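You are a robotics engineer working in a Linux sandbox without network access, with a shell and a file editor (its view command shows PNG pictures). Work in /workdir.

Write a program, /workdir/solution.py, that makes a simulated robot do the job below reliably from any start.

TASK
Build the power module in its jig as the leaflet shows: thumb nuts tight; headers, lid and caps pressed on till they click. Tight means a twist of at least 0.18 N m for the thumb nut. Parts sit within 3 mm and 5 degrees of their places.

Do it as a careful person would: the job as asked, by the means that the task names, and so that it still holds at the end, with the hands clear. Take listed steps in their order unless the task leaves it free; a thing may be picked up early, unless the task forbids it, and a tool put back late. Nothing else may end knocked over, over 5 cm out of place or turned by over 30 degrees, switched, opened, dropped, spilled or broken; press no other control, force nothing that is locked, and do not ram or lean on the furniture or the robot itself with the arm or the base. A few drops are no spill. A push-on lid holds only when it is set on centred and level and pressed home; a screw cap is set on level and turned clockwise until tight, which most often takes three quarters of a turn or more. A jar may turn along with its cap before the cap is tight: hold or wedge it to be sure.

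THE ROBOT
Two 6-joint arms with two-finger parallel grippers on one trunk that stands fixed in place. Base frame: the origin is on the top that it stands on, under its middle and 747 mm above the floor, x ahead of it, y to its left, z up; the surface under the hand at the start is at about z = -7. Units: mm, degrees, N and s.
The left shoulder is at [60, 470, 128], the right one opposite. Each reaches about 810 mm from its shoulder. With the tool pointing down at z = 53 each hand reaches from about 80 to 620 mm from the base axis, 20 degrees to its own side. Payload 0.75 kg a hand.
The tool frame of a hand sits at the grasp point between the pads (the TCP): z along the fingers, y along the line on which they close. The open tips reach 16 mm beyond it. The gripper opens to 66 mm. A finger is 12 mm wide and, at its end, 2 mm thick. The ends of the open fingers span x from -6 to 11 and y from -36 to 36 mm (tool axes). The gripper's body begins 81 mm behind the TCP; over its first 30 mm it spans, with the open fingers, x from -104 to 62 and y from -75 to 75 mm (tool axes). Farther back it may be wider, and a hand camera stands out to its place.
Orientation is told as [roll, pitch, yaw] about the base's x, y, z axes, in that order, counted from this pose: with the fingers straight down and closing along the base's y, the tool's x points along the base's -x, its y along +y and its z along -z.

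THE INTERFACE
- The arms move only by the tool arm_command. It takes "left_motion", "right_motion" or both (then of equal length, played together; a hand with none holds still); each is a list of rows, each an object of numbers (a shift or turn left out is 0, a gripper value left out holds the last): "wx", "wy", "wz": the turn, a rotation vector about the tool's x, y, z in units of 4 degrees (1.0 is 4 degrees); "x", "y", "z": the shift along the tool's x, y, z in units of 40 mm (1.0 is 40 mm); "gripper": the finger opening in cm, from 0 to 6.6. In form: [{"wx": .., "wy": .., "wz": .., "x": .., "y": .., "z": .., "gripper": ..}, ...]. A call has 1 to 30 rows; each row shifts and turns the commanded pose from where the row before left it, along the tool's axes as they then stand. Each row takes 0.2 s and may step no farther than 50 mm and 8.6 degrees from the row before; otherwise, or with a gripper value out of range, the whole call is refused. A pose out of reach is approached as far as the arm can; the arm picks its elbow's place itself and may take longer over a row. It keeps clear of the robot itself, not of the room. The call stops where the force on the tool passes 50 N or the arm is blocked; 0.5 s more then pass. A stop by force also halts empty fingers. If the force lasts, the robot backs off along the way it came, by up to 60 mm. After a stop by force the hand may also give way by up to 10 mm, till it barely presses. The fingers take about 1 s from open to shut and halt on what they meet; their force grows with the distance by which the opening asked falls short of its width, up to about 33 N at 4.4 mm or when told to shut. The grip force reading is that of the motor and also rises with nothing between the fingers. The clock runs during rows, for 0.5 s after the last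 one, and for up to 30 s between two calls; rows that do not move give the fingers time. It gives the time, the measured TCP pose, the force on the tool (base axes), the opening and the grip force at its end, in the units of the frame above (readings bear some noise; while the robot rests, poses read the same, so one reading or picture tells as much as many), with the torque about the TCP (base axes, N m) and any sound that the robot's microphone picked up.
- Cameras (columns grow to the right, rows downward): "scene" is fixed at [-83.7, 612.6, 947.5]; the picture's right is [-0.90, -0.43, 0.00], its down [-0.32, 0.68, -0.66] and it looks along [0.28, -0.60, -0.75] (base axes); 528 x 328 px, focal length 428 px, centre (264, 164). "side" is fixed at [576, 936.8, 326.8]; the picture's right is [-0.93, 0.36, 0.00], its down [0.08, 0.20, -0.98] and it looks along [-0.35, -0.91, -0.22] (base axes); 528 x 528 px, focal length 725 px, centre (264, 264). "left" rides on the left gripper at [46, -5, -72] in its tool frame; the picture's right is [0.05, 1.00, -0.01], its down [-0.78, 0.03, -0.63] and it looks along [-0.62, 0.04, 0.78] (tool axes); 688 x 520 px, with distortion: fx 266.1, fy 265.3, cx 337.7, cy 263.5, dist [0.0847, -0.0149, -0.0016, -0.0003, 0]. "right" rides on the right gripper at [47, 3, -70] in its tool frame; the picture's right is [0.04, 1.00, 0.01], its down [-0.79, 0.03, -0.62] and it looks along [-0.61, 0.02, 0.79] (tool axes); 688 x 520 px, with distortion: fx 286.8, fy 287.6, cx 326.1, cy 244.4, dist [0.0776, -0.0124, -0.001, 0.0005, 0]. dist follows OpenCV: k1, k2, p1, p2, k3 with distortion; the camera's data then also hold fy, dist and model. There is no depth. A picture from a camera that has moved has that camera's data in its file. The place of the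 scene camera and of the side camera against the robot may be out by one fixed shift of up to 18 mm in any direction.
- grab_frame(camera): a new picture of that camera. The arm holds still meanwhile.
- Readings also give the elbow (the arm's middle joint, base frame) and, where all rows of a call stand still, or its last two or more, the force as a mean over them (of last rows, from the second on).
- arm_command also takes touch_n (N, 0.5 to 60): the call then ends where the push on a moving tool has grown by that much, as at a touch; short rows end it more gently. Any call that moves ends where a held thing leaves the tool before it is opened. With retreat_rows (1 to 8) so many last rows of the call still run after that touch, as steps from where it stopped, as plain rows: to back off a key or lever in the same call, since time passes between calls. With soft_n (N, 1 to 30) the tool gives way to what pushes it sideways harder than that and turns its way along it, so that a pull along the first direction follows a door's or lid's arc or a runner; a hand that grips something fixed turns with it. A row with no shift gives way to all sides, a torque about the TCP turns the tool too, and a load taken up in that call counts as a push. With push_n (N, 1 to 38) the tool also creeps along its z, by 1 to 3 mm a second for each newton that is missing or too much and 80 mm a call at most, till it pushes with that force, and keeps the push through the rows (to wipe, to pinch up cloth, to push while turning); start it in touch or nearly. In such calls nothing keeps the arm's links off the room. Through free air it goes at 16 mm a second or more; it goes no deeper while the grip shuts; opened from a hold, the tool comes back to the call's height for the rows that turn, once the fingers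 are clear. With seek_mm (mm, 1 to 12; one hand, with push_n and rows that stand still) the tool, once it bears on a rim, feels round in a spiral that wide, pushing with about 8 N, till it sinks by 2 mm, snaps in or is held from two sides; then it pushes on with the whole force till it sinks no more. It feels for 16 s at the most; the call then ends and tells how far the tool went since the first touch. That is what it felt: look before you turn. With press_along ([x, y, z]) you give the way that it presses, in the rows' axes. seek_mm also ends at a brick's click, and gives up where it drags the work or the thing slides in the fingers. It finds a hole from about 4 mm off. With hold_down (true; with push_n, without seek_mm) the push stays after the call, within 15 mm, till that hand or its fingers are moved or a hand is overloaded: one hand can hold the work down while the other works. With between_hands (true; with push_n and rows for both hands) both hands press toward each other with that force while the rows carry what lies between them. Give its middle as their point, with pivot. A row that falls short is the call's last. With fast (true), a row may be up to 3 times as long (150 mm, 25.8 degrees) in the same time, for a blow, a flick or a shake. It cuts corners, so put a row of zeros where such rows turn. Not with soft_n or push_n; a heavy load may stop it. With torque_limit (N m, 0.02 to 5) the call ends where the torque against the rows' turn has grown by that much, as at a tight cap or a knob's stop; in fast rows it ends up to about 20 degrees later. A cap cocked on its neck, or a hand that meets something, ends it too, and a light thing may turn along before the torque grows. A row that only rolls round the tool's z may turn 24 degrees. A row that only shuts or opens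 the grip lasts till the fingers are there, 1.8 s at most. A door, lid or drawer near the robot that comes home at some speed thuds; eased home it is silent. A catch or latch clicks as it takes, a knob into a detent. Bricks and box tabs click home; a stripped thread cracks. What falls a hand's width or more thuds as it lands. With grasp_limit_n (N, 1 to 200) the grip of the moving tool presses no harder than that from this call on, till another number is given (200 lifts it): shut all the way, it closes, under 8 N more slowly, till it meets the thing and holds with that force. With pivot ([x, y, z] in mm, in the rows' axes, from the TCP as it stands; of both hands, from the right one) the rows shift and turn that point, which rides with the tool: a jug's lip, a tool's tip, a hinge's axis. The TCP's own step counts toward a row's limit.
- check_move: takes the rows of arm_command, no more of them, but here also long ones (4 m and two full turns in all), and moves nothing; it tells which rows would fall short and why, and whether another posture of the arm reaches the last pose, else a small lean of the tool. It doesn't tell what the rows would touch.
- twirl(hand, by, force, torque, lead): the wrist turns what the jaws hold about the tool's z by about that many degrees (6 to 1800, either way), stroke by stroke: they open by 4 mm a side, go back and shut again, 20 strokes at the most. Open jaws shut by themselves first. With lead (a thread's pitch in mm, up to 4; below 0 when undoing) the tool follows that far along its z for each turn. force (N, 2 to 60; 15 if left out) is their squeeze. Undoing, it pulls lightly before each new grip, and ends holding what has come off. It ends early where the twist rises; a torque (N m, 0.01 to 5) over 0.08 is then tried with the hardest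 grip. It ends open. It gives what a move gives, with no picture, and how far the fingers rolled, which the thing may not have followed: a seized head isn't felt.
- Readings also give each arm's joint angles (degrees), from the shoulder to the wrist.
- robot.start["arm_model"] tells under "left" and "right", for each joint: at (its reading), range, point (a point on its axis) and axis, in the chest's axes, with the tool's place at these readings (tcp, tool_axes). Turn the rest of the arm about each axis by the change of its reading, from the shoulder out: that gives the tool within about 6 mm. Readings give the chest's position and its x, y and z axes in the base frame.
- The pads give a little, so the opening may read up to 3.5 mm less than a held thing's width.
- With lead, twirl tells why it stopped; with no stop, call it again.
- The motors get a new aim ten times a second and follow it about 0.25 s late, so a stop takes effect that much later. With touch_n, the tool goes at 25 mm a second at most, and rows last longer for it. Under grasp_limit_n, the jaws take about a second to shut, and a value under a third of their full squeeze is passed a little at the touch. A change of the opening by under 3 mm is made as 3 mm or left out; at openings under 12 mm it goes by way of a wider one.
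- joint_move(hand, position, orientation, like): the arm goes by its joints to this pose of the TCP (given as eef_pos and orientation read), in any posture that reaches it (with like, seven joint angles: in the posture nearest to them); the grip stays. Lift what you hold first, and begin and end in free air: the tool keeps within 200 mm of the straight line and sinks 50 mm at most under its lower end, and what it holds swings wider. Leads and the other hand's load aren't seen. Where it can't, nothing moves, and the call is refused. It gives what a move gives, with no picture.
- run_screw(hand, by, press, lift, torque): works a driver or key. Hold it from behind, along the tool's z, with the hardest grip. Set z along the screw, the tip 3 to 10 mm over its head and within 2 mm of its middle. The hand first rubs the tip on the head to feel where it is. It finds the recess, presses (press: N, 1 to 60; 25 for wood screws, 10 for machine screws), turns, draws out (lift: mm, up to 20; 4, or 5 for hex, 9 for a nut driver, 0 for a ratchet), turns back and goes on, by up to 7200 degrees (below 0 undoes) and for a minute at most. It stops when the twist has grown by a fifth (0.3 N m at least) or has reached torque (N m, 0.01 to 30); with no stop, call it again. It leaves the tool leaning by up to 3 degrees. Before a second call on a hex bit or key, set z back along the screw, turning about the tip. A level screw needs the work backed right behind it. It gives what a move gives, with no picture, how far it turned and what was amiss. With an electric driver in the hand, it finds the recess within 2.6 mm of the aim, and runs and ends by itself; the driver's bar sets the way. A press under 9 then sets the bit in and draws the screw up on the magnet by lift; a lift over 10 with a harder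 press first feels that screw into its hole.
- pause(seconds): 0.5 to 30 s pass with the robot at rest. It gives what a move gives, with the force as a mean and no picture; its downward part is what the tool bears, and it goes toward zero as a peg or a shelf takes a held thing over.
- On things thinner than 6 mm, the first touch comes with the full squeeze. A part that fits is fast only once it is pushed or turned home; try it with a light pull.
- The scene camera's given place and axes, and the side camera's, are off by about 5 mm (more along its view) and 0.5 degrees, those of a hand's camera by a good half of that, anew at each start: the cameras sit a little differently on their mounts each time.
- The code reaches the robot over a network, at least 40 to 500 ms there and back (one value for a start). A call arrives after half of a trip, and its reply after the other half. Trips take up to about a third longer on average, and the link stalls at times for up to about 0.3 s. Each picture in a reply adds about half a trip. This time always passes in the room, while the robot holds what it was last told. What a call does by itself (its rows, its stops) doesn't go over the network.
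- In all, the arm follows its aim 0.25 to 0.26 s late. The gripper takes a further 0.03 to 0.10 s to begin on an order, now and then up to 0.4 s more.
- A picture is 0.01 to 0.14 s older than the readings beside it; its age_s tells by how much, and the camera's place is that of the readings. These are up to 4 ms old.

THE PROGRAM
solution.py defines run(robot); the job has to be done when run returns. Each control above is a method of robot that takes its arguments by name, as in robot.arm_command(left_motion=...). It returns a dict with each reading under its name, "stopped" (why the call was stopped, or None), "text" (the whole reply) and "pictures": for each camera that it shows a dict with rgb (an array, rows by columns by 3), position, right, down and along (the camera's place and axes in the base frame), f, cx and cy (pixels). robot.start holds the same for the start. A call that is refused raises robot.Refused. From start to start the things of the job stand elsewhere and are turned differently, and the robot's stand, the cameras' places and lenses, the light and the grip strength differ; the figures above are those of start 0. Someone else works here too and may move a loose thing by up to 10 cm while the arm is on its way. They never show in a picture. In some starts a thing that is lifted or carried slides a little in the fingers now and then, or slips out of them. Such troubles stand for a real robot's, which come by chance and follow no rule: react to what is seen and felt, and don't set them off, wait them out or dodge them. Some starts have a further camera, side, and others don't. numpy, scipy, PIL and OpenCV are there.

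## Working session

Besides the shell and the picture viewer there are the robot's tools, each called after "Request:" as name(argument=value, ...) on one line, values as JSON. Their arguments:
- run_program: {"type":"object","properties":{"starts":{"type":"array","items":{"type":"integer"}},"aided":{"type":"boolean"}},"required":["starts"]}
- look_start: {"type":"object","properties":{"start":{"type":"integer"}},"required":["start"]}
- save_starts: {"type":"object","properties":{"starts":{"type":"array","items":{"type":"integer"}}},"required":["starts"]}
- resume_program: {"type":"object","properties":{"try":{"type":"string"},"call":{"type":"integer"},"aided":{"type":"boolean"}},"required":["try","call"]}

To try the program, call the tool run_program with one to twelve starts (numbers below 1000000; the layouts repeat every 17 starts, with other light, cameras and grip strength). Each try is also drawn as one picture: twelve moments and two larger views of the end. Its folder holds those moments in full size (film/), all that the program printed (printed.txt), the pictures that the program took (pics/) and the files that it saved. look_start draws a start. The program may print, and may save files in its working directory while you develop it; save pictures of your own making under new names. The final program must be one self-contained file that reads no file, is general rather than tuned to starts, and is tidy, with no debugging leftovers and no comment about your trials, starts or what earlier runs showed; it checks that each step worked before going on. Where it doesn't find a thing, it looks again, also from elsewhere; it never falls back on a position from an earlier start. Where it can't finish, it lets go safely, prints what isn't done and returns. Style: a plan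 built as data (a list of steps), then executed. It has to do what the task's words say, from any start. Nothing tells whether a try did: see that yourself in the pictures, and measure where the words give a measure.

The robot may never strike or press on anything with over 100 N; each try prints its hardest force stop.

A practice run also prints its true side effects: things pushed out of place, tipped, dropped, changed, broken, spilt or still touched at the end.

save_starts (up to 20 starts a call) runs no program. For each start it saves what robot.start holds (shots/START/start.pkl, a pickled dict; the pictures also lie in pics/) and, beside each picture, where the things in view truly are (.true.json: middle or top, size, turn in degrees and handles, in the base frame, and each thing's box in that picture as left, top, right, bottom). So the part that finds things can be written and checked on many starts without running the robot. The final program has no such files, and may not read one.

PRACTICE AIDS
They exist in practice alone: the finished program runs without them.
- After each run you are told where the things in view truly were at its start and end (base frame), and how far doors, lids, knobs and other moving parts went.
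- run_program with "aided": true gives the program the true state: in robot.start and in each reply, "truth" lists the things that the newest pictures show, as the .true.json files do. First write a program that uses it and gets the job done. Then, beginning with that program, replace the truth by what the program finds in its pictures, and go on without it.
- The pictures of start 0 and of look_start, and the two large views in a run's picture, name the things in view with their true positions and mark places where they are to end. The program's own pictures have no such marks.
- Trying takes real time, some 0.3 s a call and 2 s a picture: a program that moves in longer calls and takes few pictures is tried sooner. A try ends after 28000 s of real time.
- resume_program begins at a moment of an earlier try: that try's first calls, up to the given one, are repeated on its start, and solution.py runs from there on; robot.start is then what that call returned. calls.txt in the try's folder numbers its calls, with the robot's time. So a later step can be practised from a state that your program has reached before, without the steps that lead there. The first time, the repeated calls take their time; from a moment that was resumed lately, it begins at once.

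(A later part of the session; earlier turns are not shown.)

```bash
cd /workdir && cat src/85_handling.py src/90_steps.py
```

```text
# ---------------------------------------------------------------- taking a part and setting it down

WEIGHTS = {'plate': 2.7, 'housing': .5, 'nut': .6, 'lid': .5, 'substrate': .35}
METAL = ('plate', 'nut', 'substrate')


def pick(bench, grasp, pictures):
    """Takes a part, after a last look at it from just before it."""
    arm, part = grasp.arm, grasp.part
    bench.travel(arm, arm.solve(part.place @ inv(grasp.hold) @ shift(-50 * Z)))
    picture = arm.photograph()
    still_there = measure(bench, part, [View(picture, picture.camera)], (2, 2, 1, 2, 2, 3), (5, 4, 3, 2))
    print('  last look', robot_n(), round(still_there.score, 2), untwist(inv(part.place) @ still_there.place) / U6)  #D
    snap('last%.2f' % still_there.score, picture, part.shape, still_there.place)  #D
    if still_there.score < .4:
        raise Trouble(f'the {part.name} seems to have been moved')
    part.place = measure(bench, part, views_of(bench, part, pictures + [picture]), (2, 2, 2, 3, 3, 4), (3, 2, 2)).place
    rest_on_floor(bench, part)
    arm.grip(grasp.width + 12)
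    tool = part.place @ inv(grasp.hold)
    arm.line(shift(9 * Z) @ tool @ shift(-8 * Z), step=14, rest=0)
    arm.come_down(tool, PAD, 1.2, 3)
    before = arm.tool  #D
    arm.grip(0, grasp_limit_n=200 if part.name in METAL else 25)
    if arm.opening > grasp.width + 2:
        arm.relax()
        arm.grip(0)
    print('  gripped', robot_n(), arm.opening, 'of', round(grasp.width, 1), arm.reply[arm.side + '_gripper_force'], untwist(inv(before) @ arm.tool) / U6)  #D
    if not -4.5 < arm.opening - grasp.width < 2:
        raise Trouble(f'the fingers missed the {part.name}')
    grasp.hold = shift(apply(inv(arm.tool) @ tool, PAD) * [1, 0, 1] - PAD) @ grasp.hold
    bench.held, arm.payload = grasp, WEIGHTS.get(part.name, 0.)
    arm.line(shift(40 * Z) @ arm.tool)


def slide_between(hold, other):
    """By how many mm at the pads, and by how many degrees, two holds differ."""
    change = untwist(shift(-PAD) @ other @ inv(hold) @ shift(PAD))
    return np.linalg.norm(change[:3]), np.linalg.norm(change[3:]) / DEG


def fit_in_hand(grasp, pictures):
    """Fits the held part to the pictures; it counts as slid down or swung only where that fits clearly better."""
    def merit(slid):
        change = untwist(slid.place @ inv(hold))
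        unlikely = np.linalg.norm(change / [35, 15, 150, 2, 5, 3])
        return slid.score * np.sqrt(min(slid.count / (found.count + 1e-9), 1)) - unlikely

    down = -grasp.arm.tool_at(pictures[0].joints)[2, :3]
    plumb = spin('y', -np.arctan2(down[0], down[2])) @ shift(-PAD)
    shape, hold = grasp.part.shape, plumb @ grasp.hold
    views = [View(picture, plumb @ grasp.arm.eye) for picture in pictures]
    found = fit(shape, hold, views, [.01] * 6, [2])
    settled = fit(shape, hold, views, (.3, .3, .3, .5, 1, .5), (6, 4, 3, 2, 2))
    found = settled if settled.score > found.score + .03 else found
    if found.score < .72:
        turns = [angle * Y for angle in range(-48, 49, 6)]
        turns += [angle * hold[:3, 2] for angle in (-4, 4, -8, 8, -13, 13) if grasp.part.name == 'substrate']
        best = max((fit(shape, twist(np.r_[depth * Z, turn * DEG]) @ hold, views, (.4, .4, 1, 1, 3, 1), (8, 6, 4, 3, 2, 2), slide=reach)
                    for turn in turns for depth, reach in ((0, 24), (-3, 0), (0, 0), (3, 0), (6, 0), (9, 0))), key=merit)
        found = best if merit(best) > found.score + .05 else found
    return found._replace(place=inv(plumb) @ found.place)


def measure_in_hand(bench):
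    """Finds how the held part sits in the fingers, if in doubt against a second background; gives the first picture."""
    grasp, arm = bench.held, bench.held.arm
    picture = arm.photograph()
    found = fit_in_hand(grasp, [picture])
    if found.score < .6 or np.greater(slide_between(grasp.hold, found.place), (4, 8)).any():
        print('  doubt in hand', round(found.score, 2), slide_between(grasp.hold, found.place))  #D
        above = shift(20 * Z) @ arm.tool
        arm.line(above, shift([-12, 12 * arm.sign, 0]) @ above, rest=2)
        found = fit_in_hand(grasp, [picture, arm.photograph()])
        arm.line(above)
    print('  in hand #%d' % picture.n, round(found.score, 2), found.count, apply(found.place, grasp.part.shape.middle) - apply(grasp.hold, grasp.part.shape.middle), untwist(found.place @ inv(grasp.hold))[3:] / DEG)  #D
    snap('hand%.2f' % found.score, picture, grasp.part.shape, found.place, picture.arm.eye)  #D
    if found.score < .48:
        raise Trouble(f'the {grasp.part.name} does not sit in the fingers as it should')
    swung = slide_between(grasp.hold, found.place)[1]
    grasp.hold, grasp.part.place = found.place, arm.tool @ found.place
    if swung > 13:
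        raise Trouble(f'the {grasp.part.name} has swung round in the fingers')
    return picture


def carry(bench, place):
    arm = bench.held.arm
    bench.travel(arm, arm.solve(place @ inv(bench.held.hold)))


def release(bench):
    grasp, arm = bench.held, bench.held.arm
    grasp.part.place, bench.held, arm.payload = arm.tool @ grasp.hold, None, 0.
    arm.relax()
    arm.grip(grasp.width + 8)
    arm.line(arm.tool @ shift(-45 * Z))


def easiest_rest(bench, place):
    """This place, unless the held part can better be set down elsewhere as it now sits in the fingers."""
    grasp = bench.held
    places = np.array([place, *stopovers(bench, grasp.part)])
    tools = places @ inv(grasp.hold)
    costs = strain(grasp.arm, tools) + REGRASP_COST * (np.arange(len(places)) > 0)
    costs += REGRASP_COST * angle_between(places[:, 2, :3], place[2, :3])
    usable = np.isfinite(costs)
    costs[usable] += crowding(bench, tools[usable], grasp.width + 8, grasp.part)
    return places[costs.argmin()]


def set_down(bench, place):
    """Sets the held part down on the bench."""
    arm = bench.held.arm
    carry(bench, shift(30 * Z) @ place)
    try:
        measure_in_hand(bench)
    except Trouble:
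        if arm.opening < 3:
            raise
        place = easiest_rest(bench, place)
        carry(bench, shift(30 * Z) @ place)
    arm.come_down(shift(2.5 * Z) @ place @ inv(bench.held.hold), PAD, 1.5, 2)
    arm.nudge(((place - arm.tool @ bench.held.hold)[2, 3] - 2) * Z)
    print('  set down', robot_n(), untwist(inv(place) @ arm.tool @ bench.held.hold) / U6)  #D
    release(bench)


def sight_seat(bench, seat):
    """Where the held part has to go, in the arm's own reckoning, from one picture of both."""
    picture = measure_in_hand(bench)
    return nearest_turn(bench.held.part, picture.camera @ inv(aligned_view(bench, picture).camera) @ seat)


def lower(grasp, seat, entry, guided):
    """Lowers the held part bit by bit into its seat; gives the height over it that was reached.

    Where it stalls too early, but below the height from which its seat guides it, it is wiggled.
    """
    def height():
        return (grasp.arm.tool @ grasp.hold - seat)[2, 3]

    arm, asked = grasp.arm, height()
    while height() > entry.goal + 1:
        before, travel = height(), min(height() - entry.goal + 1.5, 5)
        arm.nudge(-travel * Z)
        asked -= travel
        print('    at', robot_n(), untwist(inv(seat) @ grasp.arm.tool @ grasp.hold) / U6, grasp.arm.reply[grasp.arm.side + '_wrist_force'], round(height() - asked, 1))  #D
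        if before - height() < .45 * travel:
            stalled = height()
            if entry.enough < stalled < guided:
                ease = max(stalled - asked - 3, 0)
                arm.nudge(ease * Z)
                asked += ease
                for angle in (.85, 1.4):
                    if stalled - height() < .6:
                        arm.wiggle(angle)
                        print('    at', robot_n(), untwist(inv(seat) @ grasp.arm.tool @ grasp.hold) / U6, grasp.arm.reply[grasp.arm.side + '_wrist_force'], 'wiggled')  #D
            if stalled - height() < .6:
                break
    return height()


def insert(bench, seat, entry):
    """Lowers the held part into its seat, until it may be let go."""
    grasp, arm = bench.held, bench.held.arm
    carry(bench, shift((entry.first - entry.goal + 20) * Z) @ grasp.target)
    for attempt, beside in enumerate(.8 * np.array([0 * X, 0 * X, X, -X, Y, -Y, 0 * X])):
        aim = sight_seat(bench, seat)
        arm.come_down(shift(beside + (entry.first + 3) * Z) @ aim @ inv(grasp.hold), grasp.hold[:3, 3], .45, 5)
        height = lower(grasp, aim, entry, entry.first + (-3.5 if attempt < 5 else 3))
        if height <= entry.enough:
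            return
        arm.nudge(10 * Z)
        arm.line(shift((entry.first + 9 - height) * Z) @ arm.tool, step=5)
    raise Trouble(f'the {grasp.part.name} does not go into its seat')


def stand_over(bench, part, point, tip, opening, turns):
    """Brings a hand, pointing down, just over the pose with its tip at a point of a part; gives arm and pose."""
    tools = shift(point) @ spin('z', turns + np.arctan2(part.place[1, 0], part.place[0, 0])) @ DOWN @ shift(-tip)
    costs = [strain(arm, tools) + abs(np.nan_to_num(arm.solve(tools)[:, 5])) / 3 + (arm is not bench.busy) for arm in bench.arms]
    costs = np.array(costs) + np.minimum(crowding(bench, tools, opening, part), 50)
    arm, turn = divmod(costs.argmin(), len(turns))
    arm, tool = bench.arms[arm], tools[turn]
    arm.tried.append(tool)
    bench.travel(arm, arm.solve(shift(40 * Z) @ tool))
    arm.grip(opening, grasp_limit_n=200)
    arm.line(shift(15 * Z) @ tool, rest=0)
    return arm, tool


def drag_clear(bench, part):
    """Draws a part, with the fingertips on its top, to where they have more room beside it."""
    def promise(way):
        track = apply(shift(np.linspace(0, way, 7) + 2 * Z) @ part.place, part.shape.skin)
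        gaps = bench.distance(track, [part, *loose])
        return gaps.min() >= min(gaps[0].min(), 0), count_holds(bench, part, shift(way) @ part.place), bench.distance(track, [part]).sum()

    loose = [other for other in bench.neighbours(part, part.shape.high[0] + 25) if not other.seated]
    way = max(30 * spin('z', around(16))[:, :3, 0], key=promise)
    points = part.middle + np.c_[tuple(grid(range(-16, 17, 2), range(-16, 17, 2), np.arange(-5, 25, .5)))]
    points = points[part.shape.distance(apply(inv(part.place), points)) < 0]
    top = points[points[:, 2] > points[:, 2].max() - 1].mean(0)
    arm, tool = stand_over(bench, part, top + 3 * Z, TIP, 0, around(12))
    arm.come_down(tool, TIP, 1.5, 2)
    arm.nudge(-4 * Z, 8)
    for _ in range(6):
        arm.nudge(way / 5)
        print('    drag', robot_n(), way, apply(arm.tool, TIP) - top, arm.reply[arm.side + '_wrist_force'])  #D
    arm.relax()
    part.place = shift((apply(arm.tool, TIP) - top) * [1, 1, 0]) @ part.place
    arm.line(shift(30 * Z) @ arm.tool)
    for other in filter(bench.parts.__contains__, loose):
        with contextlib.suppress(Trouble):
            inspect(bench, arm, other)


def recover(bench):
    """After a mishap: puts back what the hand still holds, and takes the hand up clear."""
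    grasp, arm = bench.held, bench.busy
    arm.relax()
    if grasp and arm.opening > 3:
        arm.line(shift(35 * Z) @ arm.tool, step=5)
        set_down(bench, easiest_rest(bench, grasp.origin))
    elif grasp:
        grasp.part.place, bench.held, arm.payload = arm.tool @ grasp.hold, None, 0.
        bench.lose(grasp.part)
    if bench.clearance(arm, arm.joints[None])[0] < 12:
        arm.grip(arm.opening + 10)
        ways_out = [shift(up * Z) @ arm.tool @ shift(-back * Z) for up, back in ((15, 30), (30, 0), (0, 30))]
        arm.line(max(ways_out, key=lambda tool: min(spare_travel(arm.solve(tool)), 0)))


def withdraw(bench):
    """Ends with both hands empty and clear of the work."""
    recover(bench)
    bench.park(*bench.arms)
# ---------------------------------------------------------------- the plan and its steps

class Step(namedtuple('Step', 'action name seat')):
    """What is done, to which part, and where that sits on the jig's block at nominal size."""

    def __str__(self):
        return f'{self.action.__name__.replace("_", " ")} the {self.name}'


TIGHT = .18         # N m
THREAD_PITCH = 1.
STROKE = 270        # degrees that the wrist turns a nut in one grip

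# Heights of a model over its seat: where it first meets it, where it is brought, and where it may be let go if it stalls.
Entry = namedtuple('Entry', 'first goal enough')
ENTRIES = {'plate': (20.5, 0, 1.6), 'housing': (16.5, 0, 1.6), 'nut': (10.5, 5.8, 7.4), 'substrate': (16, 0, 3),
           'header': (7.6, 1.6, 3.2), 'lid': (27.5, 12, 16), 'cap': (10.2, 1.7, 3.3)}

# How far beside and over its seat a model may lie, and how far turned, before it is fastened.
LOOSE_FIT = {'plate': (2.2, 1.8, 4), 'housing': (2.2, 1.8, 4), 'nut': (2.2, 8, 12), 'substrate': (2.2, 2.5, 4),
             'header': (2.2, 3.4, 7), 'lid': (3.3, 4.5, 4), 'cap': (2.2, 3.5, 7)}


def seat_of(bench, step):
    """The step's seat in the base frame; what goes into the housing follows where that truly sits."""
    block = bench.fixtures['jig'].place @ shift(BED * bench.scale * Z)
    housing = [part.place for part in bench.parts if part.name == 'housing' and part.seated]
    if housing and step.name not in ('plate', 'housing', 'nut'):
        block = block @ twist(untwist(inv(block) @ housing[0]) * [1, 1, 0, 0, 0, 1])
    return block @ shift(np.multiply(step.seat, bench.scale))


def part_on(bench, step):
    """The part of the step's kind that is on its seat, rightly or not, if any."""
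    return next((part for part in bench.parts if part.name == step.name
                 and np.linalg.norm((part.place - seat_of(bench, step))[:2, 3]) < 6), None)


def take(bench, name, target):
    """Gets a part of this kind into a hand, so held that it can be brought to the target."""
    if not bench.loose(name):
        raise GiveUp(f'no {name} was found')
    part = min(bench.loose(name), key=lambda part: np.linalg.norm(part.middle - target[:3, 3]))
    for _ in range(5):
        arm = nearest_arm(bench, part.middle)
        pictures = inspect(bench, arm, part)
        if part.kind.model in ('header', 'cap') and not part.ends_known:
            check_ends(bench, arm, part)
        grasp = choose_grasp(bench, part, target)
        if not grasp:
            drag_clear(bench, part)
            raise Trouble(f'there was no way to take the {name} where it lay')
        print('  grasp', grasp.arm.side, round(grasp.cost, 1), grasp.final, 'leans', [round(angle_between((p @ inv(grasp.hold))[:3, 2], -Z) / DEG) for p in (grasp.origin, grasp.target)], part.middle, grasp.target[:3, 3])  #D
        grasp.arm.tried += [place @ inv(grasp.hold) for place in (grasp.origin, grasp.target)]
        pick(bench, grasp, pictures if grasp.arm is arm else inspect(bench, grasp.arm, part))
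        if grasp.final:
            return grasp
        set_down(bench, grasp.target)
    raise Trouble(f'the {name} could not be turned the right way')


def sits_right(bench, part, seat):
    """Whether a part is seen to lie in its seat, ready to be fastened."""
    return np.less(look_at_seat(bench, part, seat), LOOSE_FIT[part.kind.model]).all()


def set_in(bench, step):
    entry = Entry(*np.multiply(ENTRIES[KINDS[step.name].model], bench.scale))
    if not part_on(bench, step):
        search(bench, step.name, seat_of(bench, step))
    part, seat = part_on(bench, step), seat_of(bench, step)
    if not (part and (part.seated or sits_right(bench, part, seat))):
        part = take(bench, step.name, shift(entry.goal * Z) @ seat).part
        insert(bench, seat, entry)
        release(bench)
        if not sits_right(bench, part, seat):
            raise Trouble(f'the {step.name} does not sit right')
    part.seated = True
    return part


def wrist_friction(idle_twists):
    """What the wrist reads while it turns against nothing; rather too much than too little."""
    return max(np.median(idle_twists), .7 * DEAD_BAND[5] / COMPLIANCE[5] / 1000)


def turn_until_snug(arm, idle_twists, free_turn):
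    """One stroke on the nut in the fingers, in short steps beyond its free turn; true as soon as it resists."""
    turned_by = 0
    while turned_by < STROKE:
        angle = 90 if turned_by + 90 < free_turn else 22.5
        arm.roll(angle)
        turned_by += angle
        if arm.twist_felt > wrist_friction(idle_twists) + .1:
            print('    snug', robot_n(), round(arm.twist_felt - wrist_friction(idle_twists), 2), 'beyond free', round(turned_by - free_turn))  #D
            return True
        idle_twists.append(arm.twist_felt)
    return False


def firm_twist(arm, friction):
    """Turns the nut in the fingers on in small steps; gives the twist that it has borne three times."""
    twists = [0., 0., 0.]
    while len(twists) < 24 and sorted(twists)[-3] < 1.5 * TIGHT:
        arm.roll(1.5)
        twists.append(arm.twist_felt - friction)
    print('    twists', robot_n(), np.array(twists[3:]), round(friction, 2))  #D
    return sorted(twists)[-3]


def tighten(bench, step):
    nut, seat = set_in(bench, step), seat_of(bench, step)
    free_turn = ((nut.place - seat)[2, 3] - 1.3) * 360 / THREAD_PITCH
    arm, tool = stand_over(bench, nut, apply(seat, 21 * bench.scale * Z), TIP * Z, 44, around(24))
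    wound_back, idle_twists = tool @ spin('z', -140 * DEG - arm.solve(tool)[5]), []
    for _ in range(5):
        arm.roll(3)
        idle_twists.append(arm.twist_felt)
    snug, borne, tight = False, [], False
    for strokes in range(16):
        arm.come_down(wound_back, TIP * Z, 1.5, 2)
        arm.grip(0, grasp_limit_n=200 if snug else 20)
        if arm.opening < 20:
            raise Trouble('the fingers missed the nut')
        if snug:
            borne.append(firm_twist(arm, wrist_friction(idle_twists)))
            snug, tight = borne[-1] > .13, borne[-1] > 1.45 * TIGHT or sum(np.greater(borne, 1.2 * TIGHT)) > 2
        else:
            snug = turn_until_snug(arm, idle_twists, free_turn - strokes * STROKE)
        arm.relax()
        arm.grip(44)
        if tight:
            break
    print('  tight after', strokes, np.array(borne))  #D
    arm.line(shift(45 * Z) @ arm.tool)
    if look_at_seat(bench, nut, seat)[1] > 1.8 or not tight:
        raise Trouble('the nut is not yet tight on the housing')


def press_home(bench, step):
    part, seat = set_in(bench, step), seat_of(bench, step)
    opening = PITCH * bench.scale - 2 if step.name == 'lid' else 0
    top = apply(part.place, part.shape.high * Z)
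    turns = around(12) if step.name == 'cap' else np.radians([75, 90, 105, 255, 270, 285])
    arm, tool = stand_over(bench, part, top + 3 * Z, TIP, opening, turns)
    arm.come_down(tool, TIP, .9, 3)
    clicks = arm.clicks
    arm.nudge(-4 * Z)
    for _ in range(14):
        if arm.clicks > clicks or arm.force_felt > 43:
            break
        arm.nudge((top - apply(arm.tool, TIP)) * [1, 1, 0] - .4 * Z, 4)
        print('    press', robot_n(), apply(arm.tool, TIP) - top, arm.reply[arm.side + '_wrist_force'])  #D
    clicked, pressed_hard = arm.clicks > clicks, arm.force_felt > 38
    arm.relax()
    arm.line(shift(30 * Z) @ arm.tool)
    beside, over, turn = look_at_seat(bench, part, seat)
    if not clicked: print('RES no click', robot_n(), step.name, round(over, 1))  #D
    part.seated = beside < 2.5 and turn < 5 and (clicked and over < 2.5 or pressed_hard and over < .6)
    if not part.seated:
        raise Trouble(f'the {step.name} has not clicked home')


def make_plan(headers):
    """The leaflet's steps, given its headers from left to right."""
    parts = [('plate', (0, 0, 0), None), ('housing', (0, 0, 4), None)]
    parts += [('nut', (k * STUD_X, 0, 10), tighten) for k in BOTH]
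    parts += [('substrate', (k * PITCH, 6.5, 4), None) for k in THREE]
    parts += [(name, (k * PITCH, -20.4, 12.4), press_home) for k, name in zip(THREE, headers)]
    parts += [('lid', (0, 6.2, 13.2), press_home)]
    parts += [('cap', (k * PITCH, 14.7, 30.5), press_home) for k in THREE]
    return [Step(action, name, seat) for name, seat, fasten in parts for action in (set_in, fasten) if action]


def get_ready(bench):
    """Looks over the bench and reads the leaflet; gives the plan."""
    pictures = look_round(bench)
    plan = make_plan(read_leaflet(bench, pictures))
    discover(bench, pictures)
    bench.unknown_height = 0.
    return plan


def persevere(bench, what, action, *arguments):
    """Does something; after any trouble, or a reckoning with no result, tries it anew with the hand posed otherwise."""
    for arm in bench.arms:
        arm.tried = []
    for attempt in range(12):
        try:
            if attempt:
                recover(bench)
            return action(bench, *arguments)
        except (Trouble, ValueError, IndexError, cv2.error) as trouble:
            if not isinstance(trouble, Trouble): print('RES', traceback.format_exc())  #D
            print(f'{what}: {trouble}')
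            print('RES', robot_n(), what, str(trouble)[:90])  #D
            if attempt >= DEV.get('tries', 9): break  #D
    raise GiveUp(f'"{what}" went wrong time and again')


def run(robot):
    bench, to_do = Bench(robot), ['everything']
    try:
        to_do = persevere(bench, 'get ready', get_ready)
        while to_do:
            persevere(bench, to_do[0], to_do[0].action, to_do[0])
            del to_do[0]
        print('The power module is built.')
    except GiveUp as reason:
        print(f'Given up, as {reason}. Not done:', ', '.join(map(str, to_do)))
    with contextlib.suppress(GiveUp):
        persevere(bench, 'withdraw', withdraw)
```

Request:
run_program(starts=[1,2,3,4,5,6,8,9,10,12,13,14])

```text
start 1: the program ran to its end; ended at 1489 s after 811 calls; force stops 1, the hardest at 50 N; side effects: none; picture: runs/030_start1/film.png
truly, at the start (base frame, mm): copper base plate middle [166.0, 255.0, 8.0], turned -83.0 degrees; module housing middle [294.0, 347.0, 8.0], turned -144.0 degrees; chip substrate middle [378.0, -434.0, 11.0], turned -148.0 degrees; chip substrate middle [204.0, -156.0, 11.0], turned 16.0 degrees; chip substrate middle [546.0, -314.0, 11.0], turned -78.0 degrees; thumb nut middle [339.0, -60.0, 6.0], turned 117.0 degrees; thumb nut middle [68.0, -174.0, 6.0], turned 81.0 degrees; blue signal header middle [427.0, -44.0, -4.0], turned 68.0 degrees; green signal header middle [431.0, -440.0, -4.0], turned 52.0 degrees; yellow signal header middle [220.0, -257.0, 2.0], turned -107.0 degrees; module lid middle [391.0, 71.0, 0.0], turned -174.0 degrees; terminal cap middle [465.0, -309.0, 0.0], turned 158.0 degrees; terminal cap middle [354.0, -251.0, 6.0], turned -26.0 degrees; terminal cap middle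 [31.0, -296.0, 0.0], turned 52.0 degrees; leaflet middle [567.0, 5.0, 125.0], turned -88.0 degrees
truly, at the end (base frame, mm): copper base plate middle [229.0, -16.0, 19.0], turned -87.0 degrees; module housing middle [229.0, -16.0, 29.0], turned -87.0 degrees; chip substrate middle [404.0, -408.0, 8.0], turned -139.0 degrees; chip substrate middle [234.0, 19.0, 40.0], turned -88.0 degrees; chip substrate middle [235.0, -15.0, 40.0], turned -87.0 degrees; thumb nut middle [226.0, 56.0, 45.0], turned -112.0 degrees; thumb nut middle [232.0, -87.0, 45.0], turned -170.0 degrees; blue signal header middle [427.0, -44.0, -4.0], turned 68.0 degrees; green signal header middle [433.0, -442.0, -4.0], turned 45.0 degrees; yellow signal header middle [220.0, -257.0, 2.0], turned -107.0 degrees; module lid middle [391.0, 71.0, 0.0], turned -174.0 degrees; terminal cap middle [465.0, -309.0, 0.0], turned 158.0 degrees; terminal cap middle [354.0, -251.0, 6.0], turned -26.0 degrees; terminal cap middle [31.0, -296.0, 0.0], turned 52.0 degrees; leaflet middle [567.0, 5.0, 125.0], turned -88.0 degrees
RES bgy missing [] scale 0.998
RES gave up at 8 "set in the substrate" went wrong time and again

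start 2: the program ran to its end; ended at 2398 s after 1430 calls; force stops 0; side effects: none; picture: runs/030_start2/film.png
truly, at the start (base frame, mm): copper base plate middle [204.0, 302.0, 13.0], turned -59.0 degrees; module housing middle [325.0, 399.0, 16.0], turned 126.0 degrees; chip substrate middle [414.0, -22.0, 16.0], turned -87.0 degrees; chip substrate middle [547.0, -179.0, 16.0], turned 105.0 degrees; chip substrate middle [465.0, -180.0, 22.0], turned -23.0 degrees; thumb nut middle [326.0, -198.0, 17.0], turned -81.0 degrees; thumb nut middle [169.0, -34.0, 11.0], turned -98.0 degrees; blue signal header middle [444.0, -84.0, 6.0], turned 31.0 degrees; green signal header middle [170.0, 42.0, 1.0], turned 96.0 degrees; yellow signal header middle [557.0, -254.0, 1.0], turned 0.0 degrees; module lid middle [367.0, 114.0, 5.0], turned 57.0 degrees; terminal cap middle [358.0, 24.0, 5.0], turned -130.0 degrees; terminal cap middle [149.0, -230.0, 5.0], turned 113.0 degrees; terminal cap middle [475.0, -330.0, 5.0], turned 106.0 degrees; leaflet middle [551.0, 116.0, 130.0], turned -78.0 degrees
truly, at the end (base frame, mm): copper base plate middle [248.0, 37.0, 24.0], turned -77.0 degrees; module housing middle [248.0, 37.0, 34.0], turned -77.0 degrees; chip substrate middle [246.0, 72.0, 45.0], turned -77.0 degrees; chip substrate middle [262.0, 5.0, 45.0], turned -77.0 degrees; chip substrate middle [254.0, 38.0, 45.0], turned -76.0 degrees; thumb nut middle [232.0, 107.0, 50.0], turned 162.0 degrees; thumb nut middle [264.0, -33.0, 50.0], turned -83.0 degrees; blue signal header middle [220.0, 66.0, 47.0], turned 103.0 degrees; green signal header middle [228.0, 32.0, 47.0], turned 103.0 degrees; yellow signal header middle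 [236.0, -1.0, 47.0], turned -77.0 degrees; module lid middle [254.0, 38.0, 43.0], turned -76.0 degrees; terminal cap middle [254.0, 74.0, 59.0], turned 18.0 degrees; terminal cap middle [262.0, 40.0, 59.0], turned 162.0 degrees; terminal cap middle [270.0, 7.0, 59.0], turned 31.0 degrees; leaflet middle [551.0, 116.0, 130.0], turned -78.0 degrees
RES bgy missing [] scale 0.998
RES done #1430 2398.0 cpu 234

start 3: the program ran to its end; ended at 1786 s after 1193 calls; force stops 0; side effects: none; picture: runs/030_start3/film.png
truly, at the start (base frame, mm): copper base plate middle [196.0, 255.0, 11.0], turned -101.0 degrees; module housing middle [320.0, -9.0, 10.0], turned -77.0 degrees; chip substrate middle [254.0, -418.0, 13.0], turned -142.0 degrees; chip substrate middle [437.0, -267.0, 18.0], turned -34.0 degrees; chip substrate middle [217.0, -249.0, 19.0], turned 105.0 degrees; thumb nut middle [409.0, -53.0, 8.0], turned 37.0 degrees; thumb nut middle [325.0, -360.0, 14.0], turned 2.0 degrees; blue signal header middle [137.0, -251.0, -1.0], turned 52.0 degrees; green signal header middle [389.0, -445.0, -1.0], turned -108.0 degrees; yellow signal header middle [292.0, -177.0, 4.0], turned 22.0 degrees; module lid middle [341.0, 230.0, 10.0], turned -129.0 degrees; terminal cap middle [417.0, -354.0, 8.0], turned 72.0 degrees; terminal cap middle [28.0, -281.0, 2.0], turned -152.0 degrees; terminal cap middle [58.0, -89.0, 2.0], turned 160.0 degrees
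truly, at the end (base frame, mm): copper base plate middle [256.0, -12.0, 21.0], turned -88.0 degrees; module housing middle [256.0, -13.0, 31.0], turned -88.0 degrees; chip substrate middle [263.0, -46.0, 41.0], turned -88.0 degrees; chip substrate middle [262.0, -13.0, 41.0], turned -88.0 degrees; chip substrate middle [261.0, 21.0, 41.0], turned -88.0 degrees; thumb nut middle [254.0, 57.0, 46.0], turned 171.0 degrees; thumb nut middle [257.0, -83.0, 46.0], turned -150.0 degrees; blue signal header middle [235.0, 20.0, 44.0], turned -88.0 degrees; green signal header middle [236.0, -13.0, 44.0], turned -89.0 degrees; yellow signal header middle [237.0, -47.0, 44.0], turned 93.0 degrees; module lid middle [262.0, -12.0, 40.0], turned -87.0 degrees; terminal cap middle [271.0, -45.0, 56.0], turned 68.0 degrees; terminal cap middle [270.0, -13.0, 56.0], turned -22.0 degrees; terminal cap middle [268.0, 21.0, 56.0], turned -35.0 degrees
RES bgy missing [] scale 0.974
RES done #1193 1786.2 cpu 221

start 4: the program ran to its end; ended at 2283 s after 1278 calls; force stops 1, the hardest at 50 N; side effects: none; picture: runs/030_start4/film.png
truly, at the start (base frame, mm): copper base plate middle [102.0, 271.0, 15.0], turned -87.0 degrees; module housing middle [229.0, 348.0, 19.0], turned -170.0 degrees; chip substrate middle [339.0, -22.0, 16.0], turned 151.0 degrees; chip substrate middle [517.0, -250.0, 16.0], turned 173.0 degrees; chip substrate middle [346.0, -332.0, 22.0], turned 9.0 degrees; thumb nut middle [85.0, -280.0, 12.0], turned 73.0 degrees; thumb nut middle [313.0, -432.0, 12.0], turned -101.0 degrees; blue signal header middle [120.0, -63.0, 3.0], turned -102.0 degrees; green signal header middle [54.0, -152.0, 3.0], turned -108.0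 degrees; yellow signal header middle [196.0, -177.0, 8.0], turned -148.0 degrees; module lid middle [287.0, 81.0, 11.0], turned -154.0 degrees; terminal cap middle [465.0, -267.0, 6.0], turned 157.0 degrees; terminal cap middle [326.0, -142.0, 12.0], turned -61.0 degrees; terminal cap middle [468.0, -209.0, 6.0], turned 134.0 degrees; leaflet middle [482.0, 98.0, 132.0], turned -79.0 degrees
truly, at the end (base frame, mm): copper base plate middle [207.0, 16.0, 24.0], turned -77.0 degrees; module housing middle [207.0, 16.0, 34.0], turned -77.0 degrees; chip substrate middle [206.0, 50.0, 44.0], turned -77.0 degrees; chip substrate middle [221.0, -14.0, 44.0], turned -77.0 degrees; chip substrate middle [214.0, 18.0, 44.0], turned -77.0 degrees; thumb nut middle [192.0, 82.0, 48.0], turned -126.0 degrees; thumb nut middle [223.0, -50.0, 48.0], turned 141.0 degrees; blue signal header middle [182.0, 44.0, 46.0], turned -76.0 degrees; green signal header middle [189.0, 12.0, 46.0], turned 103.0 degrees; yellow signal header middle [212.0, -13.0, 37.0], turned 141.0 degrees; module lid middle [287.0, 81.0, 11.0], turned -154.0 degrees; terminal cap middle [465.0, -267.0, 6.0], turned 157.0 degrees; terminal cap middle [326.0, -142.0, 12.0], turned -61.0 degrees; terminal cap middle [468.0, -209.0, 6.0], turned 134.0 degrees; leaflet middle [482.0, 98.0, 132.0], turned -79.0 degrees
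RES bgy missing [] scale 0.943
RES gave up at 13 no yellow header was found

start 5: the program ran to its end; ended at 901 s after 575 calls; force stops 0; side effects: none; picture: runs/030_start5/film.png
truly, at the start (base frame, mm): copper base plate middle [153.0, 259.0, 14.0], turned -79.0 degrees; module housing middle [266.0, 357.0, 12.0], turned 10.0 degrees; chip substrate middle [446.0, -242.0, 22.0], turned -97.0 degrees; chip substrate middle [213.0, -151.0, 16.0], turned -168.0 degrees; chip substrate middle [456.0, -385.0, 16.0], turned 132.0 degrees; thumb nut middle [311.0, -292.0, 17.0], turned 18.0 degrees; thumb nut middle [357.0, -449.0, 11.0], turned 97.0 degrees; blue signal header middle [182.0, -405.0, 2.0], turned 121.0 degrees; yellow signal header middle [500.0, -218.0, 7.0], turned 67.0 degrees; green signal header middle [221.0, -90.0, 2.0], turned 21.0 degrees; module lid middle [269.0, 125.0, 5.0], turned -165.0 degrees; terminal cap middle [365.0, -8.0, 5.0], turned 79.0 degrees; terminal cap middle [433.0, 38.0, 5.0], turned 34.0 degrees; terminal cap middle [426.0, -11.0, 5.0], turned 50.0 degrees; leaflet middle [588.0, 68.0, 131.0], turned -79.0 degrees
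truly, at the end (base frame, mm): copper base plate middle [269.0, -14.0, 25.0], turned -75.0 degrees; module housing middle [269.0, -14.0, 34.0], turned -75.0 degrees; chip substrate middle [446.0, -242.0, 22.0], turned -97.0 degrees; chip substrate middle [208.0, -150.0, 16.0], turned -167.0 degrees; chip substrate middle [456.0, -385.0, 16.0], turned 132.0 degrees; thumb nut middle [251.0, 55.0, 50.0], turned -47.0 degrees; thumb nut middle [230.0, -142.0, 11.0], turned 21.0 degrees; blue signal header middle [182.0, -405.0, 2.0], turned 121.0 degrees; yellow signal header middle [500.0, -218.0, 7.0], turned 67.0 degrees; green signal header middle [221.0, -90.0, 2.0], turned 21.0 degrees; module lid middle [269.0, 125.0, 5.0], turned -165.0 degrees; terminal cap middle [365.0, -8.0, 5.0], turned 79.0 degrees; terminal cap middle [433.0, 38.0, 5.0], turned 34.0 degrees; terminal cap middle [426.0, -11.0, 5.0], turned 50.0 degrees
RES byg missing ['blue header'] scale 0.984
RES gave up at 4 no nut was found

start 6: the program ran to its end; ended at 1808 s after 1168 calls; force stops 0; side effects: none; picture: runs/030_start6/film.png
truly, at the start (base frame, mm): copper base plate middle [235.0, 263.0, 9.0], turned -84.0 degrees; module housing middle [398.0, 97.0, 0.0], turned -133.0 degrees; chip substrate middle [273.0, -333.0, 16.0], turned 147.0 degrees; chip substrate middle [142.0, -331.0, 10.0], turned 158.0 degrees; chip substrate middle [561.0, -256.0, 10.0], turned -43.0 degrees; thumb nut middle [505.0, -250.0, 5.0], turned 12.0 degrees; thumb nut middle [373.0, -148.0, 11.0], turned 105.0 degrees; blue signal header middle [422.0, -432.0, -3.0], turned -96.0 degrees; green signal header middle [431.0, -389.0, -3.0], turned -18.0 degrees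; yellow signal header middle [138.0, -150.0, -3.0], turned -61.0 degrees; module lid middle [316.0, 267.0, 7.0], turned 110.0 degrees; terminal cap middle [148.0, -45.0, 0.0], turned -67.0 degrees; terminal cap middle [394.0, -73.0, 0.0], turned -25.0 degrees; terminal cap middle [392.0, -255.0, 5.0], turned 12.0 degrees; leaflet middle [598.0, 23.0, 126.0], turned -84.0 degrees
truly, at the end (base frame, mm): copper base plate middle [277.0, 16.0, 18.0], turned 94.0 degrees; module housing middle [278.0, 16.0, 27.0], turned -86.0 degrees; chip substrate middle [281.0, 49.0, 37.0], turned -86.0 degrees; chip substrate middle [284.0, 16.0, 37.0], turned -86.0 degrees; chip substrate middle [286.0, -16.0, 37.0], turned -86.0 degrees; thumb nut middle [282.0, -51.0, 42.0], turned 135.0 degrees; thumb nut middle [272.0, 83.0, 42.0], turned 164.0 degrees; blue signal header middle [257.0, 47.0, 40.0], turned 93.0 degrees; green signal header middle [259.0, 15.0, 40.0], turned -86.0 degrees; yellow signal header middle [261.0, -17.0, 40.0], turned 94.0 degrees; module lid middle [284.0, 17.0, 35.0], turned -86.0 degrees; terminal cap middle [291.0, 17.0, 51.0], turned 7.0 degrees; terminal cap middle [289.0, 50.0, 51.0], turned 57.0 degrees; terminal cap middle [294.0, -15.0, 51.0], turned 12.0 degrees
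RES bgy missing [] scale 0.932
RES Traceback (most recent call last):
  File "solution.py", line 2141, in persevere
    return action(bench, *arguments)
  File "solution.py", line 2019, in set_in
    search(bench, step.name, seat_of(bench, step))
    ~~~~~~^^^^^^^^^^^^^^^^^^^^^^^^^^^^^^^^^^^^^^^^
  File "solution.py", line 1605, in search
    find_fallen(bench, lost, seat, look_for_parts(bench, lost.middle, distance))
    ~~~~~~~~~~~^^^^^^^^^^^^^^^^^^^^^^^^^^^^^^^^^^^^^^^^^^^^^^^^^^^^^^^^^^^^^^^^^
  File "solution.py", line 1585, in find_fallen
    part = max(parts, key=lambda part: part.score)
ValueError: max() iterable argument is empty

RES done #1168 1807.5 cpu 192

start 8: the program ran to its end; ended at 530 s after 343 calls; force stops 0; side effects: none; picture: runs/030_start8/film.png
truly, at the start (base frame, mm): copper base plate middle [287.0, 339.0, 15.0], turned -96.0 degrees; module housing middle [448.0, 405.0, 15.0], turned -53.0 degrees; chip substrate middle [367.0, -36.0, 17.0], turned 70.0 degrees; chip substrate middle [292.0, -307.0, 23.0], turned -90.0 degrees; chip substrate middle [536.0, -197.0, 17.0], turned 9.0 degrees; thumb nut middle [384.0, -226.0, 18.0], turned 46.0 degrees; thumb nut middle [374.0, 68.0, 12.0], turned 98.0 degrees; green signal header middle [255.0, -382.0, 3.0], turned -138.0 degrees; yellow signal header middle [145.0, -227.0, 3.0], turned 119.0 degrees; module lid middle [258.0, 183.0, 14.0], turned 82.0 degrees; terminal cap middle [370.0, 15.0, 6.0], turned 51.0 degrees; terminal cap middle [437.0, -41.0, 6.0], turned 153.0 degrees; terminal cap middle [167.0, 30.0, 6.0], turned -145.0 degrees; leaflet middle [594.0, 76.0, 131.0], turned -95.0 degrees
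truly, at the end (base frame, mm): copper base plate middle [361.0, 53.0, 6.0], turned -97.0 degrees; module housing middle [448.0, 405.0, 15.0], turned -53.0 degrees; chip substrate middle [388.0, -46.0, 17.0], turned 64.0 degrees; chip substrate middle [292.0, -307.0, 23.0], turned -90.0 degrees; chip substrate middle [536.0, -197.0, 17.0], turned 9.0 degrees; thumb nut middle [384.0, -226.0, 18.0], turned 46.0 degrees; thumb nut middle [425.0, 68.0, 12.0], turned 11.0 degrees; green signal header middle [255.0, -382.0, 3.0], turned -138.0 degrees; yellow signal header middle [145.0, -227.0, 3.0], turned 119.0 degrees; module lid middle [258.0, 183.0, 14.0], turned 82.0 degrees; terminal cap middle [391.0, 12.0, 6.0], turned 60.0 degrees; terminal cap middle [437.0, -41.0, 6.0], turned 153.0 degrees; terminal cap middle [167.0, 30.0, 6.0], turned -145.0 degrees; leaflet middle [594.0, 76.0, 131.0], turned -95.0 degrees
RES bgy missing [] scale 0.983
RES gave up at 0 "set in the plate" went wrong time and again

start 9: the program ran to its end; ended at 2693 s after 1691 calls; force stops 0; side effects: none; picture: runs/030_start9/film.png
truly, at the start (base frame, mm): copper base plate middle [191.0, 296.0, 7.0], turned -69.0 degrees; module housing middle [416.0, -7.0, -1.0], turned -107.0 degrees; chip substrate middle [329.0, -297.0, 15.0], turned -171.0 degrees; chip substrate middle [260.0, -196.0, 15.0], turned -36.0 degrees; chip substrate middle [325.0, -232.0, 15.0], turned 62.0 degrees; thumb nut middle [407.0, 121.0, 4.0], turned 49.0 degrees; thumb nut middle [248.0, -332.0, 10.0], turned 72.0 degrees; blue signal header middle [477.0, -108.0, -5.0], turned -3.0 degrees; green signal header middle [519.0, -179.0, -5.0], turned 163.0 degrees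; yellow signal header middle [136.0, -244.0, -5.0], turned -32.0 degrees; module lid middle [116.0, 88.0, -1.0], turned 153.0 degrees; terminal cap middle [213.0, -190.0, 0.0], turned -76.0 degrees; terminal cap middle [411.0, -284.0, 4.0], turned -22.0 degrees; terminal cap middle [445.0, -320.0, 4.0], turned -21.0 degrees
truly, at the end (base frame, mm): copper base plate middle [275.0, 24.0, 17.0], turned -83.0 degrees; module housing middle [274.0, 24.0, 27.0], turned -83.0 degrees; chip substrate middle [284.0, -8.0, 37.0], turned -83.0 degrees; chip substrate middle [276.0, 57.0, 37.0], turned -83.0 degrees; chip substrate middle [280.0, 24.0, 37.0], turned -83.0 degrees; thumb nut middle [266.0, 92.0, 41.0], turned -35.0 degrees; thumb nut middle [282.0, -44.0, 41.0], turned -134.0 degrees; blue signal header middle [251.0, 54.0, 39.0], turned -83.0 degrees; green signal header middle [255.0, 22.0, 39.0], turned 98.0 degrees; yellow signal header middle [259.0, -11.0, 39.0], turned -83.0 degrees; module lid middle [280.0, 25.0, 35.0], turned -83.0 degrees; terminal cap middle [284.0, 58.0, 51.0], turned 38.0 degrees; terminal cap middle [288.0, 25.0, 51.0], turned 15.0 degrees; terminal cap middle [292.0, -7.0, 51.0], turned 118.0 degrees
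RES bgy missing [] scale 0.953
RES done #1691 2692.9 cpu 471

start 10: the program ran to its end; ended at 1556 s after 775 calls; force stops 1, the hardest at 50 N; side effects: none; picture: runs/030_start10/film.png
truly, at the start (base frame, mm): copper base plate middle [321.0, 318.0, 13.0], turned -96.0 degrees; module housing middle [233.0, 277.0, 9.0], turned -98.0 degrees; chip substrate middle [391.0, -228.0, 19.0], turned -50.0 degrees; chip substrate middle [122.0, -13.0, 14.0], turned 34.0 degrees; chip substrate middle [228.0, -373.0, 14.0], turned 26.0 degrees; thumb nut middle [230.0, -200.0, 15.0], turned -86.0 degrees; thumb nut middle [531.0, -304.0, 9.0], turned 150.0 degrees; blue signal header middle [473.0, -76.0, 0.0], turned -118.0 degrees; green signal header middle [358.0, -372.0, 0.0], turned -105.0 degrees; yellow signal header middle [231.0, -142.0, 6.0], turned 25.0 degrees; module lid middle [415.0, 58.0, 4.0], turned 61.0 degrees; terminal cap middle [153.0, -117.0, 3.0], turned 177.0 degrees; terminal cap middle [414.0, -63.0, 3.0], turned 132.0 degrees; terminal cap middle [525.0, -255.0, 3.0], turned -15.0 degrees; leaflet middle [623.0, 15.0, 129.0], turned -100.0 degrees
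truly, at the end (base frame, mm): copper base plate middle [286.0, 54.0, 22.0], turned 81.0 degrees; module housing middle [286.0, 53.0, 31.0], turned -99.0 degrees; chip substrate middle [297.0, 41.0, 47.0], turned -129.0 degrees; chip substrate middle [297.0, 84.0, 41.0], turned -99.0 degrees; chip substrate middle [228.0, -373.0, 14.0], turned 26.0 degrees; thumb nut middle [296.0, 120.0, 45.0], turned 17.0 degrees; thumb nut middle [276.0, -12.0, 45.0], turned 178.0 degrees; blue signal header middle [473.0, -76.0, 0.0], turned -118.0 degrees; green signal header middle [358.0, -372.0, 0.0], turned -105.0 degrees; yellow signal header middle [236.0, -145.0, 6.0], turned 25.0 degrees; module lid middle [415.0, 58.0, 4.0], turned 61.0 degrees; terminal cap middle [153.0, -117.0, 3.0], turned 177.0 degrees; terminal cap middle [414.0, -63.0, 3.0], turned 132.0 degrees; terminal cap middle [525.0, -255.0, 3.0], turned -15.0 degrees; leaflet middle [623.0, 15.0, 129.0], turned -100.0 degrees
RES bgy missing [] scale 0.927
RES gave up at 7 "set in the substrate" went wrong time and again

start 12: the program ran to its end; ended at 2289 s after 1318 calls; force stops 1, the hardest at 50 N; side effects: none; picture: runs/030_start12/film.png
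truly, at the start (base frame, mm): copper base plate middle [220.0, 260.0, 9.0], turned -75.0 degrees; module housing middle [280.0, 131.0, 5.0], turned -173.0 degrees; chip substrate middle [233.0, -414.0, 12.0], turned -22.0 degrees; chip substrate middle [413.0, -6.0, 12.0], turned -39.0 degrees; chip substrate middle [389.0, -290.0, 17.0], turned 21.0 degrees; thumb nut middle [522.0, -412.0, 6.0], turned 114.0 degrees; thumb nut middle [297.0, -405.0, 6.0], turned 62.0 degrees; blue signal header middle [208.0, -55.0, -3.0], turned -61.0 degrees; green signal header middle [282.0, -317.0, 3.0], turned -138.0 degrees; yellow signal header middle [482.0, -18.0, -3.0], turned -174.0 degrees; module lid middle [449.0, 340.0, 4.0], turned -40.0 degrees; terminal cap middle [476.0, 39.0, 0.0], turned 23.0 degrees; terminal cap middle [213.0, -1.0, 0.0], turned -13.0 degrees; terminal cap middle [379.0, -240.0, 6.0], turned 22.0 degrees; leaflet middle [611.0, 1.0, 126.0], turned -81.0 degrees
truly, at the end (base frame, mm): copper base plate middle [305.0, -16.0, 20.0], turned 100.0 degrees; module housing middle [306.0, -16.0, 30.0], turned -80.0 degrees; chip substrate middle [319.0, -48.0, 40.0], turned -81.0 degrees; chip substrate middle [307.0, 18.0, 40.0], turned -80.0 degrees; chip substrate middle [313.0, -15.0, 40.0], turned -80.0 degrees; thumb nut middle [294.0, 54.0, 45.0], turned -165.0 degrees; thumb nut middle [318.0, -86.0, 45.0], turned -85.0 degrees; blue signal header middle [281.0, 14.0, 43.0], turned -80.0 degrees; green signal header middle [286.0, -19.0, 43.0], turned 100.0 degrees; yellow signal header middle [292.0, -53.0, 43.0], turned -80.0 degrees; module lid middle [411.0, 53.0, 1.0], turned -86.0 degrees; terminal cap middle [476.0, 39.0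, 0.0], turned 23.0 degrees; terminal cap middle [213.0, -1.0, 0.0], turned -13.0 degrees; terminal cap middle [379.0, -240.0, 6.0], turned 22.0 degrees
RES bgy missing [] scale 0.988
RES gave up at 15 no lid was found

start 13: the program ran to its end; ended at 2209 s after 1346 calls; force stops 1, the hardest at 60 N; side effects: none; picture: runs/030_start13/film.png
truly, at the start (base frame, mm): copper base plate middle [247.0, 354.0, 11.0], turned -101.0 degrees; module housing middle [332.0, 164.0, 6.0], turned -102.0 degrees; chip substrate middle [198.0, -124.0, 19.0], turned -35.0 degrees; chip substrate middle [271.0, -315.0, 17.0], turned -72.0 degrees; chip substrate middle [54.0, -162.0, 13.0], turned 85.0 degrees; thumb nut middle [404.0, 19.0, 8.0], turned -108.0 degrees; thumb nut middle [217.0, -213.0, 14.0], turned -57.0 degrees; blue signal header middle [370.0, -287.0, 5.0], turned -47.0 degrees; green signal header middle [340.0, -166.0, 5.0], turned 73.0 degrees; yellow signal header middle [347.0, -92.0, 5.0], turned 152.0 degrees; module lid middle [402.0, 419.0, 7.0], turned 71.0 degrees; terminal cap middle [162.0, -159.0, 8.0], turned 176.0 degrees; terminal cap middle [440.0, -181.0, 2.0], turned -119.0 degrees; terminal cap middle [106.0, -110.0, 2.0], turned 5.0 degrees; leaflet middle [572.0, 56.0, 128.0], turned -90.0 degrees
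truly, at the end (base frame, mm): copper base plate middle [241.0, 80.0, 22.0], turned -93.0 degrees; module housing middle [241.0, 80.0, 32.0], turned -93.0 degrees; chip substrate middle [250.0, 114.0, 42.0], turned -93.0 degrees; chip substrate middle [245.0, 46.0, 42.0], turned -93.0 degrees; chip substrate middle [248.0, 80.0, 42.0], turned -93.0 degrees; thumb nut middle [245.0, 152.0, 47.0], turned 143.0 degrees; thumb nut middle [237.0, 9.0, 47.0], turned 146.0 degrees; blue signal header middle [223.0, 116.0, 45.0], turned 87.0 degrees; green signal header middle [221.0, 81.0, 45.0], turned 85.0 degrees; yellow signal header middle [219.0, 47.0, 45.0], turned -92.0 degrees; module lid middle [247.0, 80.0, 40.0], turned -93.0 degrees; terminal cap middle [258.0, 114.0, 57.0], turned -77.0 degrees; terminal cap middle [253.0, 46.0, 57.0], turned -179.0 degrees; terminal cap middle [256.0, 80.0, 57.0], turned 11.0 degrees
RES bgy missing [] scale 0.997
RES done #1346 2209.3 cpu 240

start 14: the program ran to its end; ended at 1702 s after 948 calls; force stops 0; side effects: none; picture: runs/030_start14/film.png
truly, at the start (base frame, mm): copper base plate middle [308.0, 360.0, 15.0], turned -98.0 degrees; module housing middle [448.0, 369.0, 21.0], turned 151.0 degrees; chip substrate middle [225.0, 93.0, 17.0], turned -23.0 degrees; chip substrate middle [242.0, -73.0, 23.0], turned 103.0 degrees; chip substrate middle [530.0, -246.0, 17.0], turned -60.0 degrees; thumb nut middle [335.0, -153.0, 18.0], turned 105.0 degrees; thumb nut middle [118.0, -125.0, 12.0], turned -66.0 degrees; blue signal header middle [351.0, -104.0, 9.0], turned -125.0 degrees; green signal header middle [490.0, 83.0, 3.0], turned 33.0 degrees; yellow signal header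 middle [228.0, -365.0, 3.0], turned 92.0 degrees; module lid middle [407.0, 155.0, 8.0], turned -56.0 degrees; terminal cap middle [331.0, -276.0, 12.0], turned 99.0 degrees; terminal cap middle [200.0, -96.0, 12.0], turned -95.0 degrees; terminal cap middle [196.0, -143.0, 12.0], turned 149.0 degrees; leaflet middle [633.0, 103.0, 132.0], turned -95.0 degrees
truly, at the end (base frame, mm): copper base plate middle [297.0, 88.0, 26.0], turned 82.0 degrees; module housing middle [297.0, 89.0, 36.0], turned -98.0 degrees; chip substrate middle [308.0, 121.0, 46.0], turned -98.0 degrees; chip substrate middle [303.0, 88.0, 46.0], turned -98.0 degrees; chip substrate middle [298.0, 55.0, 46.0], turned -98.0 degrees; thumb nut middle [307.0, 159.0, 51.0], turned 42.0 degrees; thumb nut middle [287.0, 18.0, 51.0], turned 137.0 degrees; blue signal header middle [301.0, 122.0, 34.0], turned 171.0 degrees; green signal header middle [490.0, 83.0, 3.0], turned 33.0 degrees; yellow signal header middle [228.0, -365.0, 3.0], turned 92.0 degrees; module lid middle [407.0, 155.0, 8.0], turned -57.0 degrees; terminal cap middle [331.0, -276.0, 12.0], turned 99.0 degrees; terminal cap middle [200.0, -96.0, 12.0], turned -95.0 degrees; terminal cap middle [196.0, -143.0, 12.0], turned 149.0 degrees
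RES bgy missing [] scale 0.993
RES gave up at 9 no blue header was found
```

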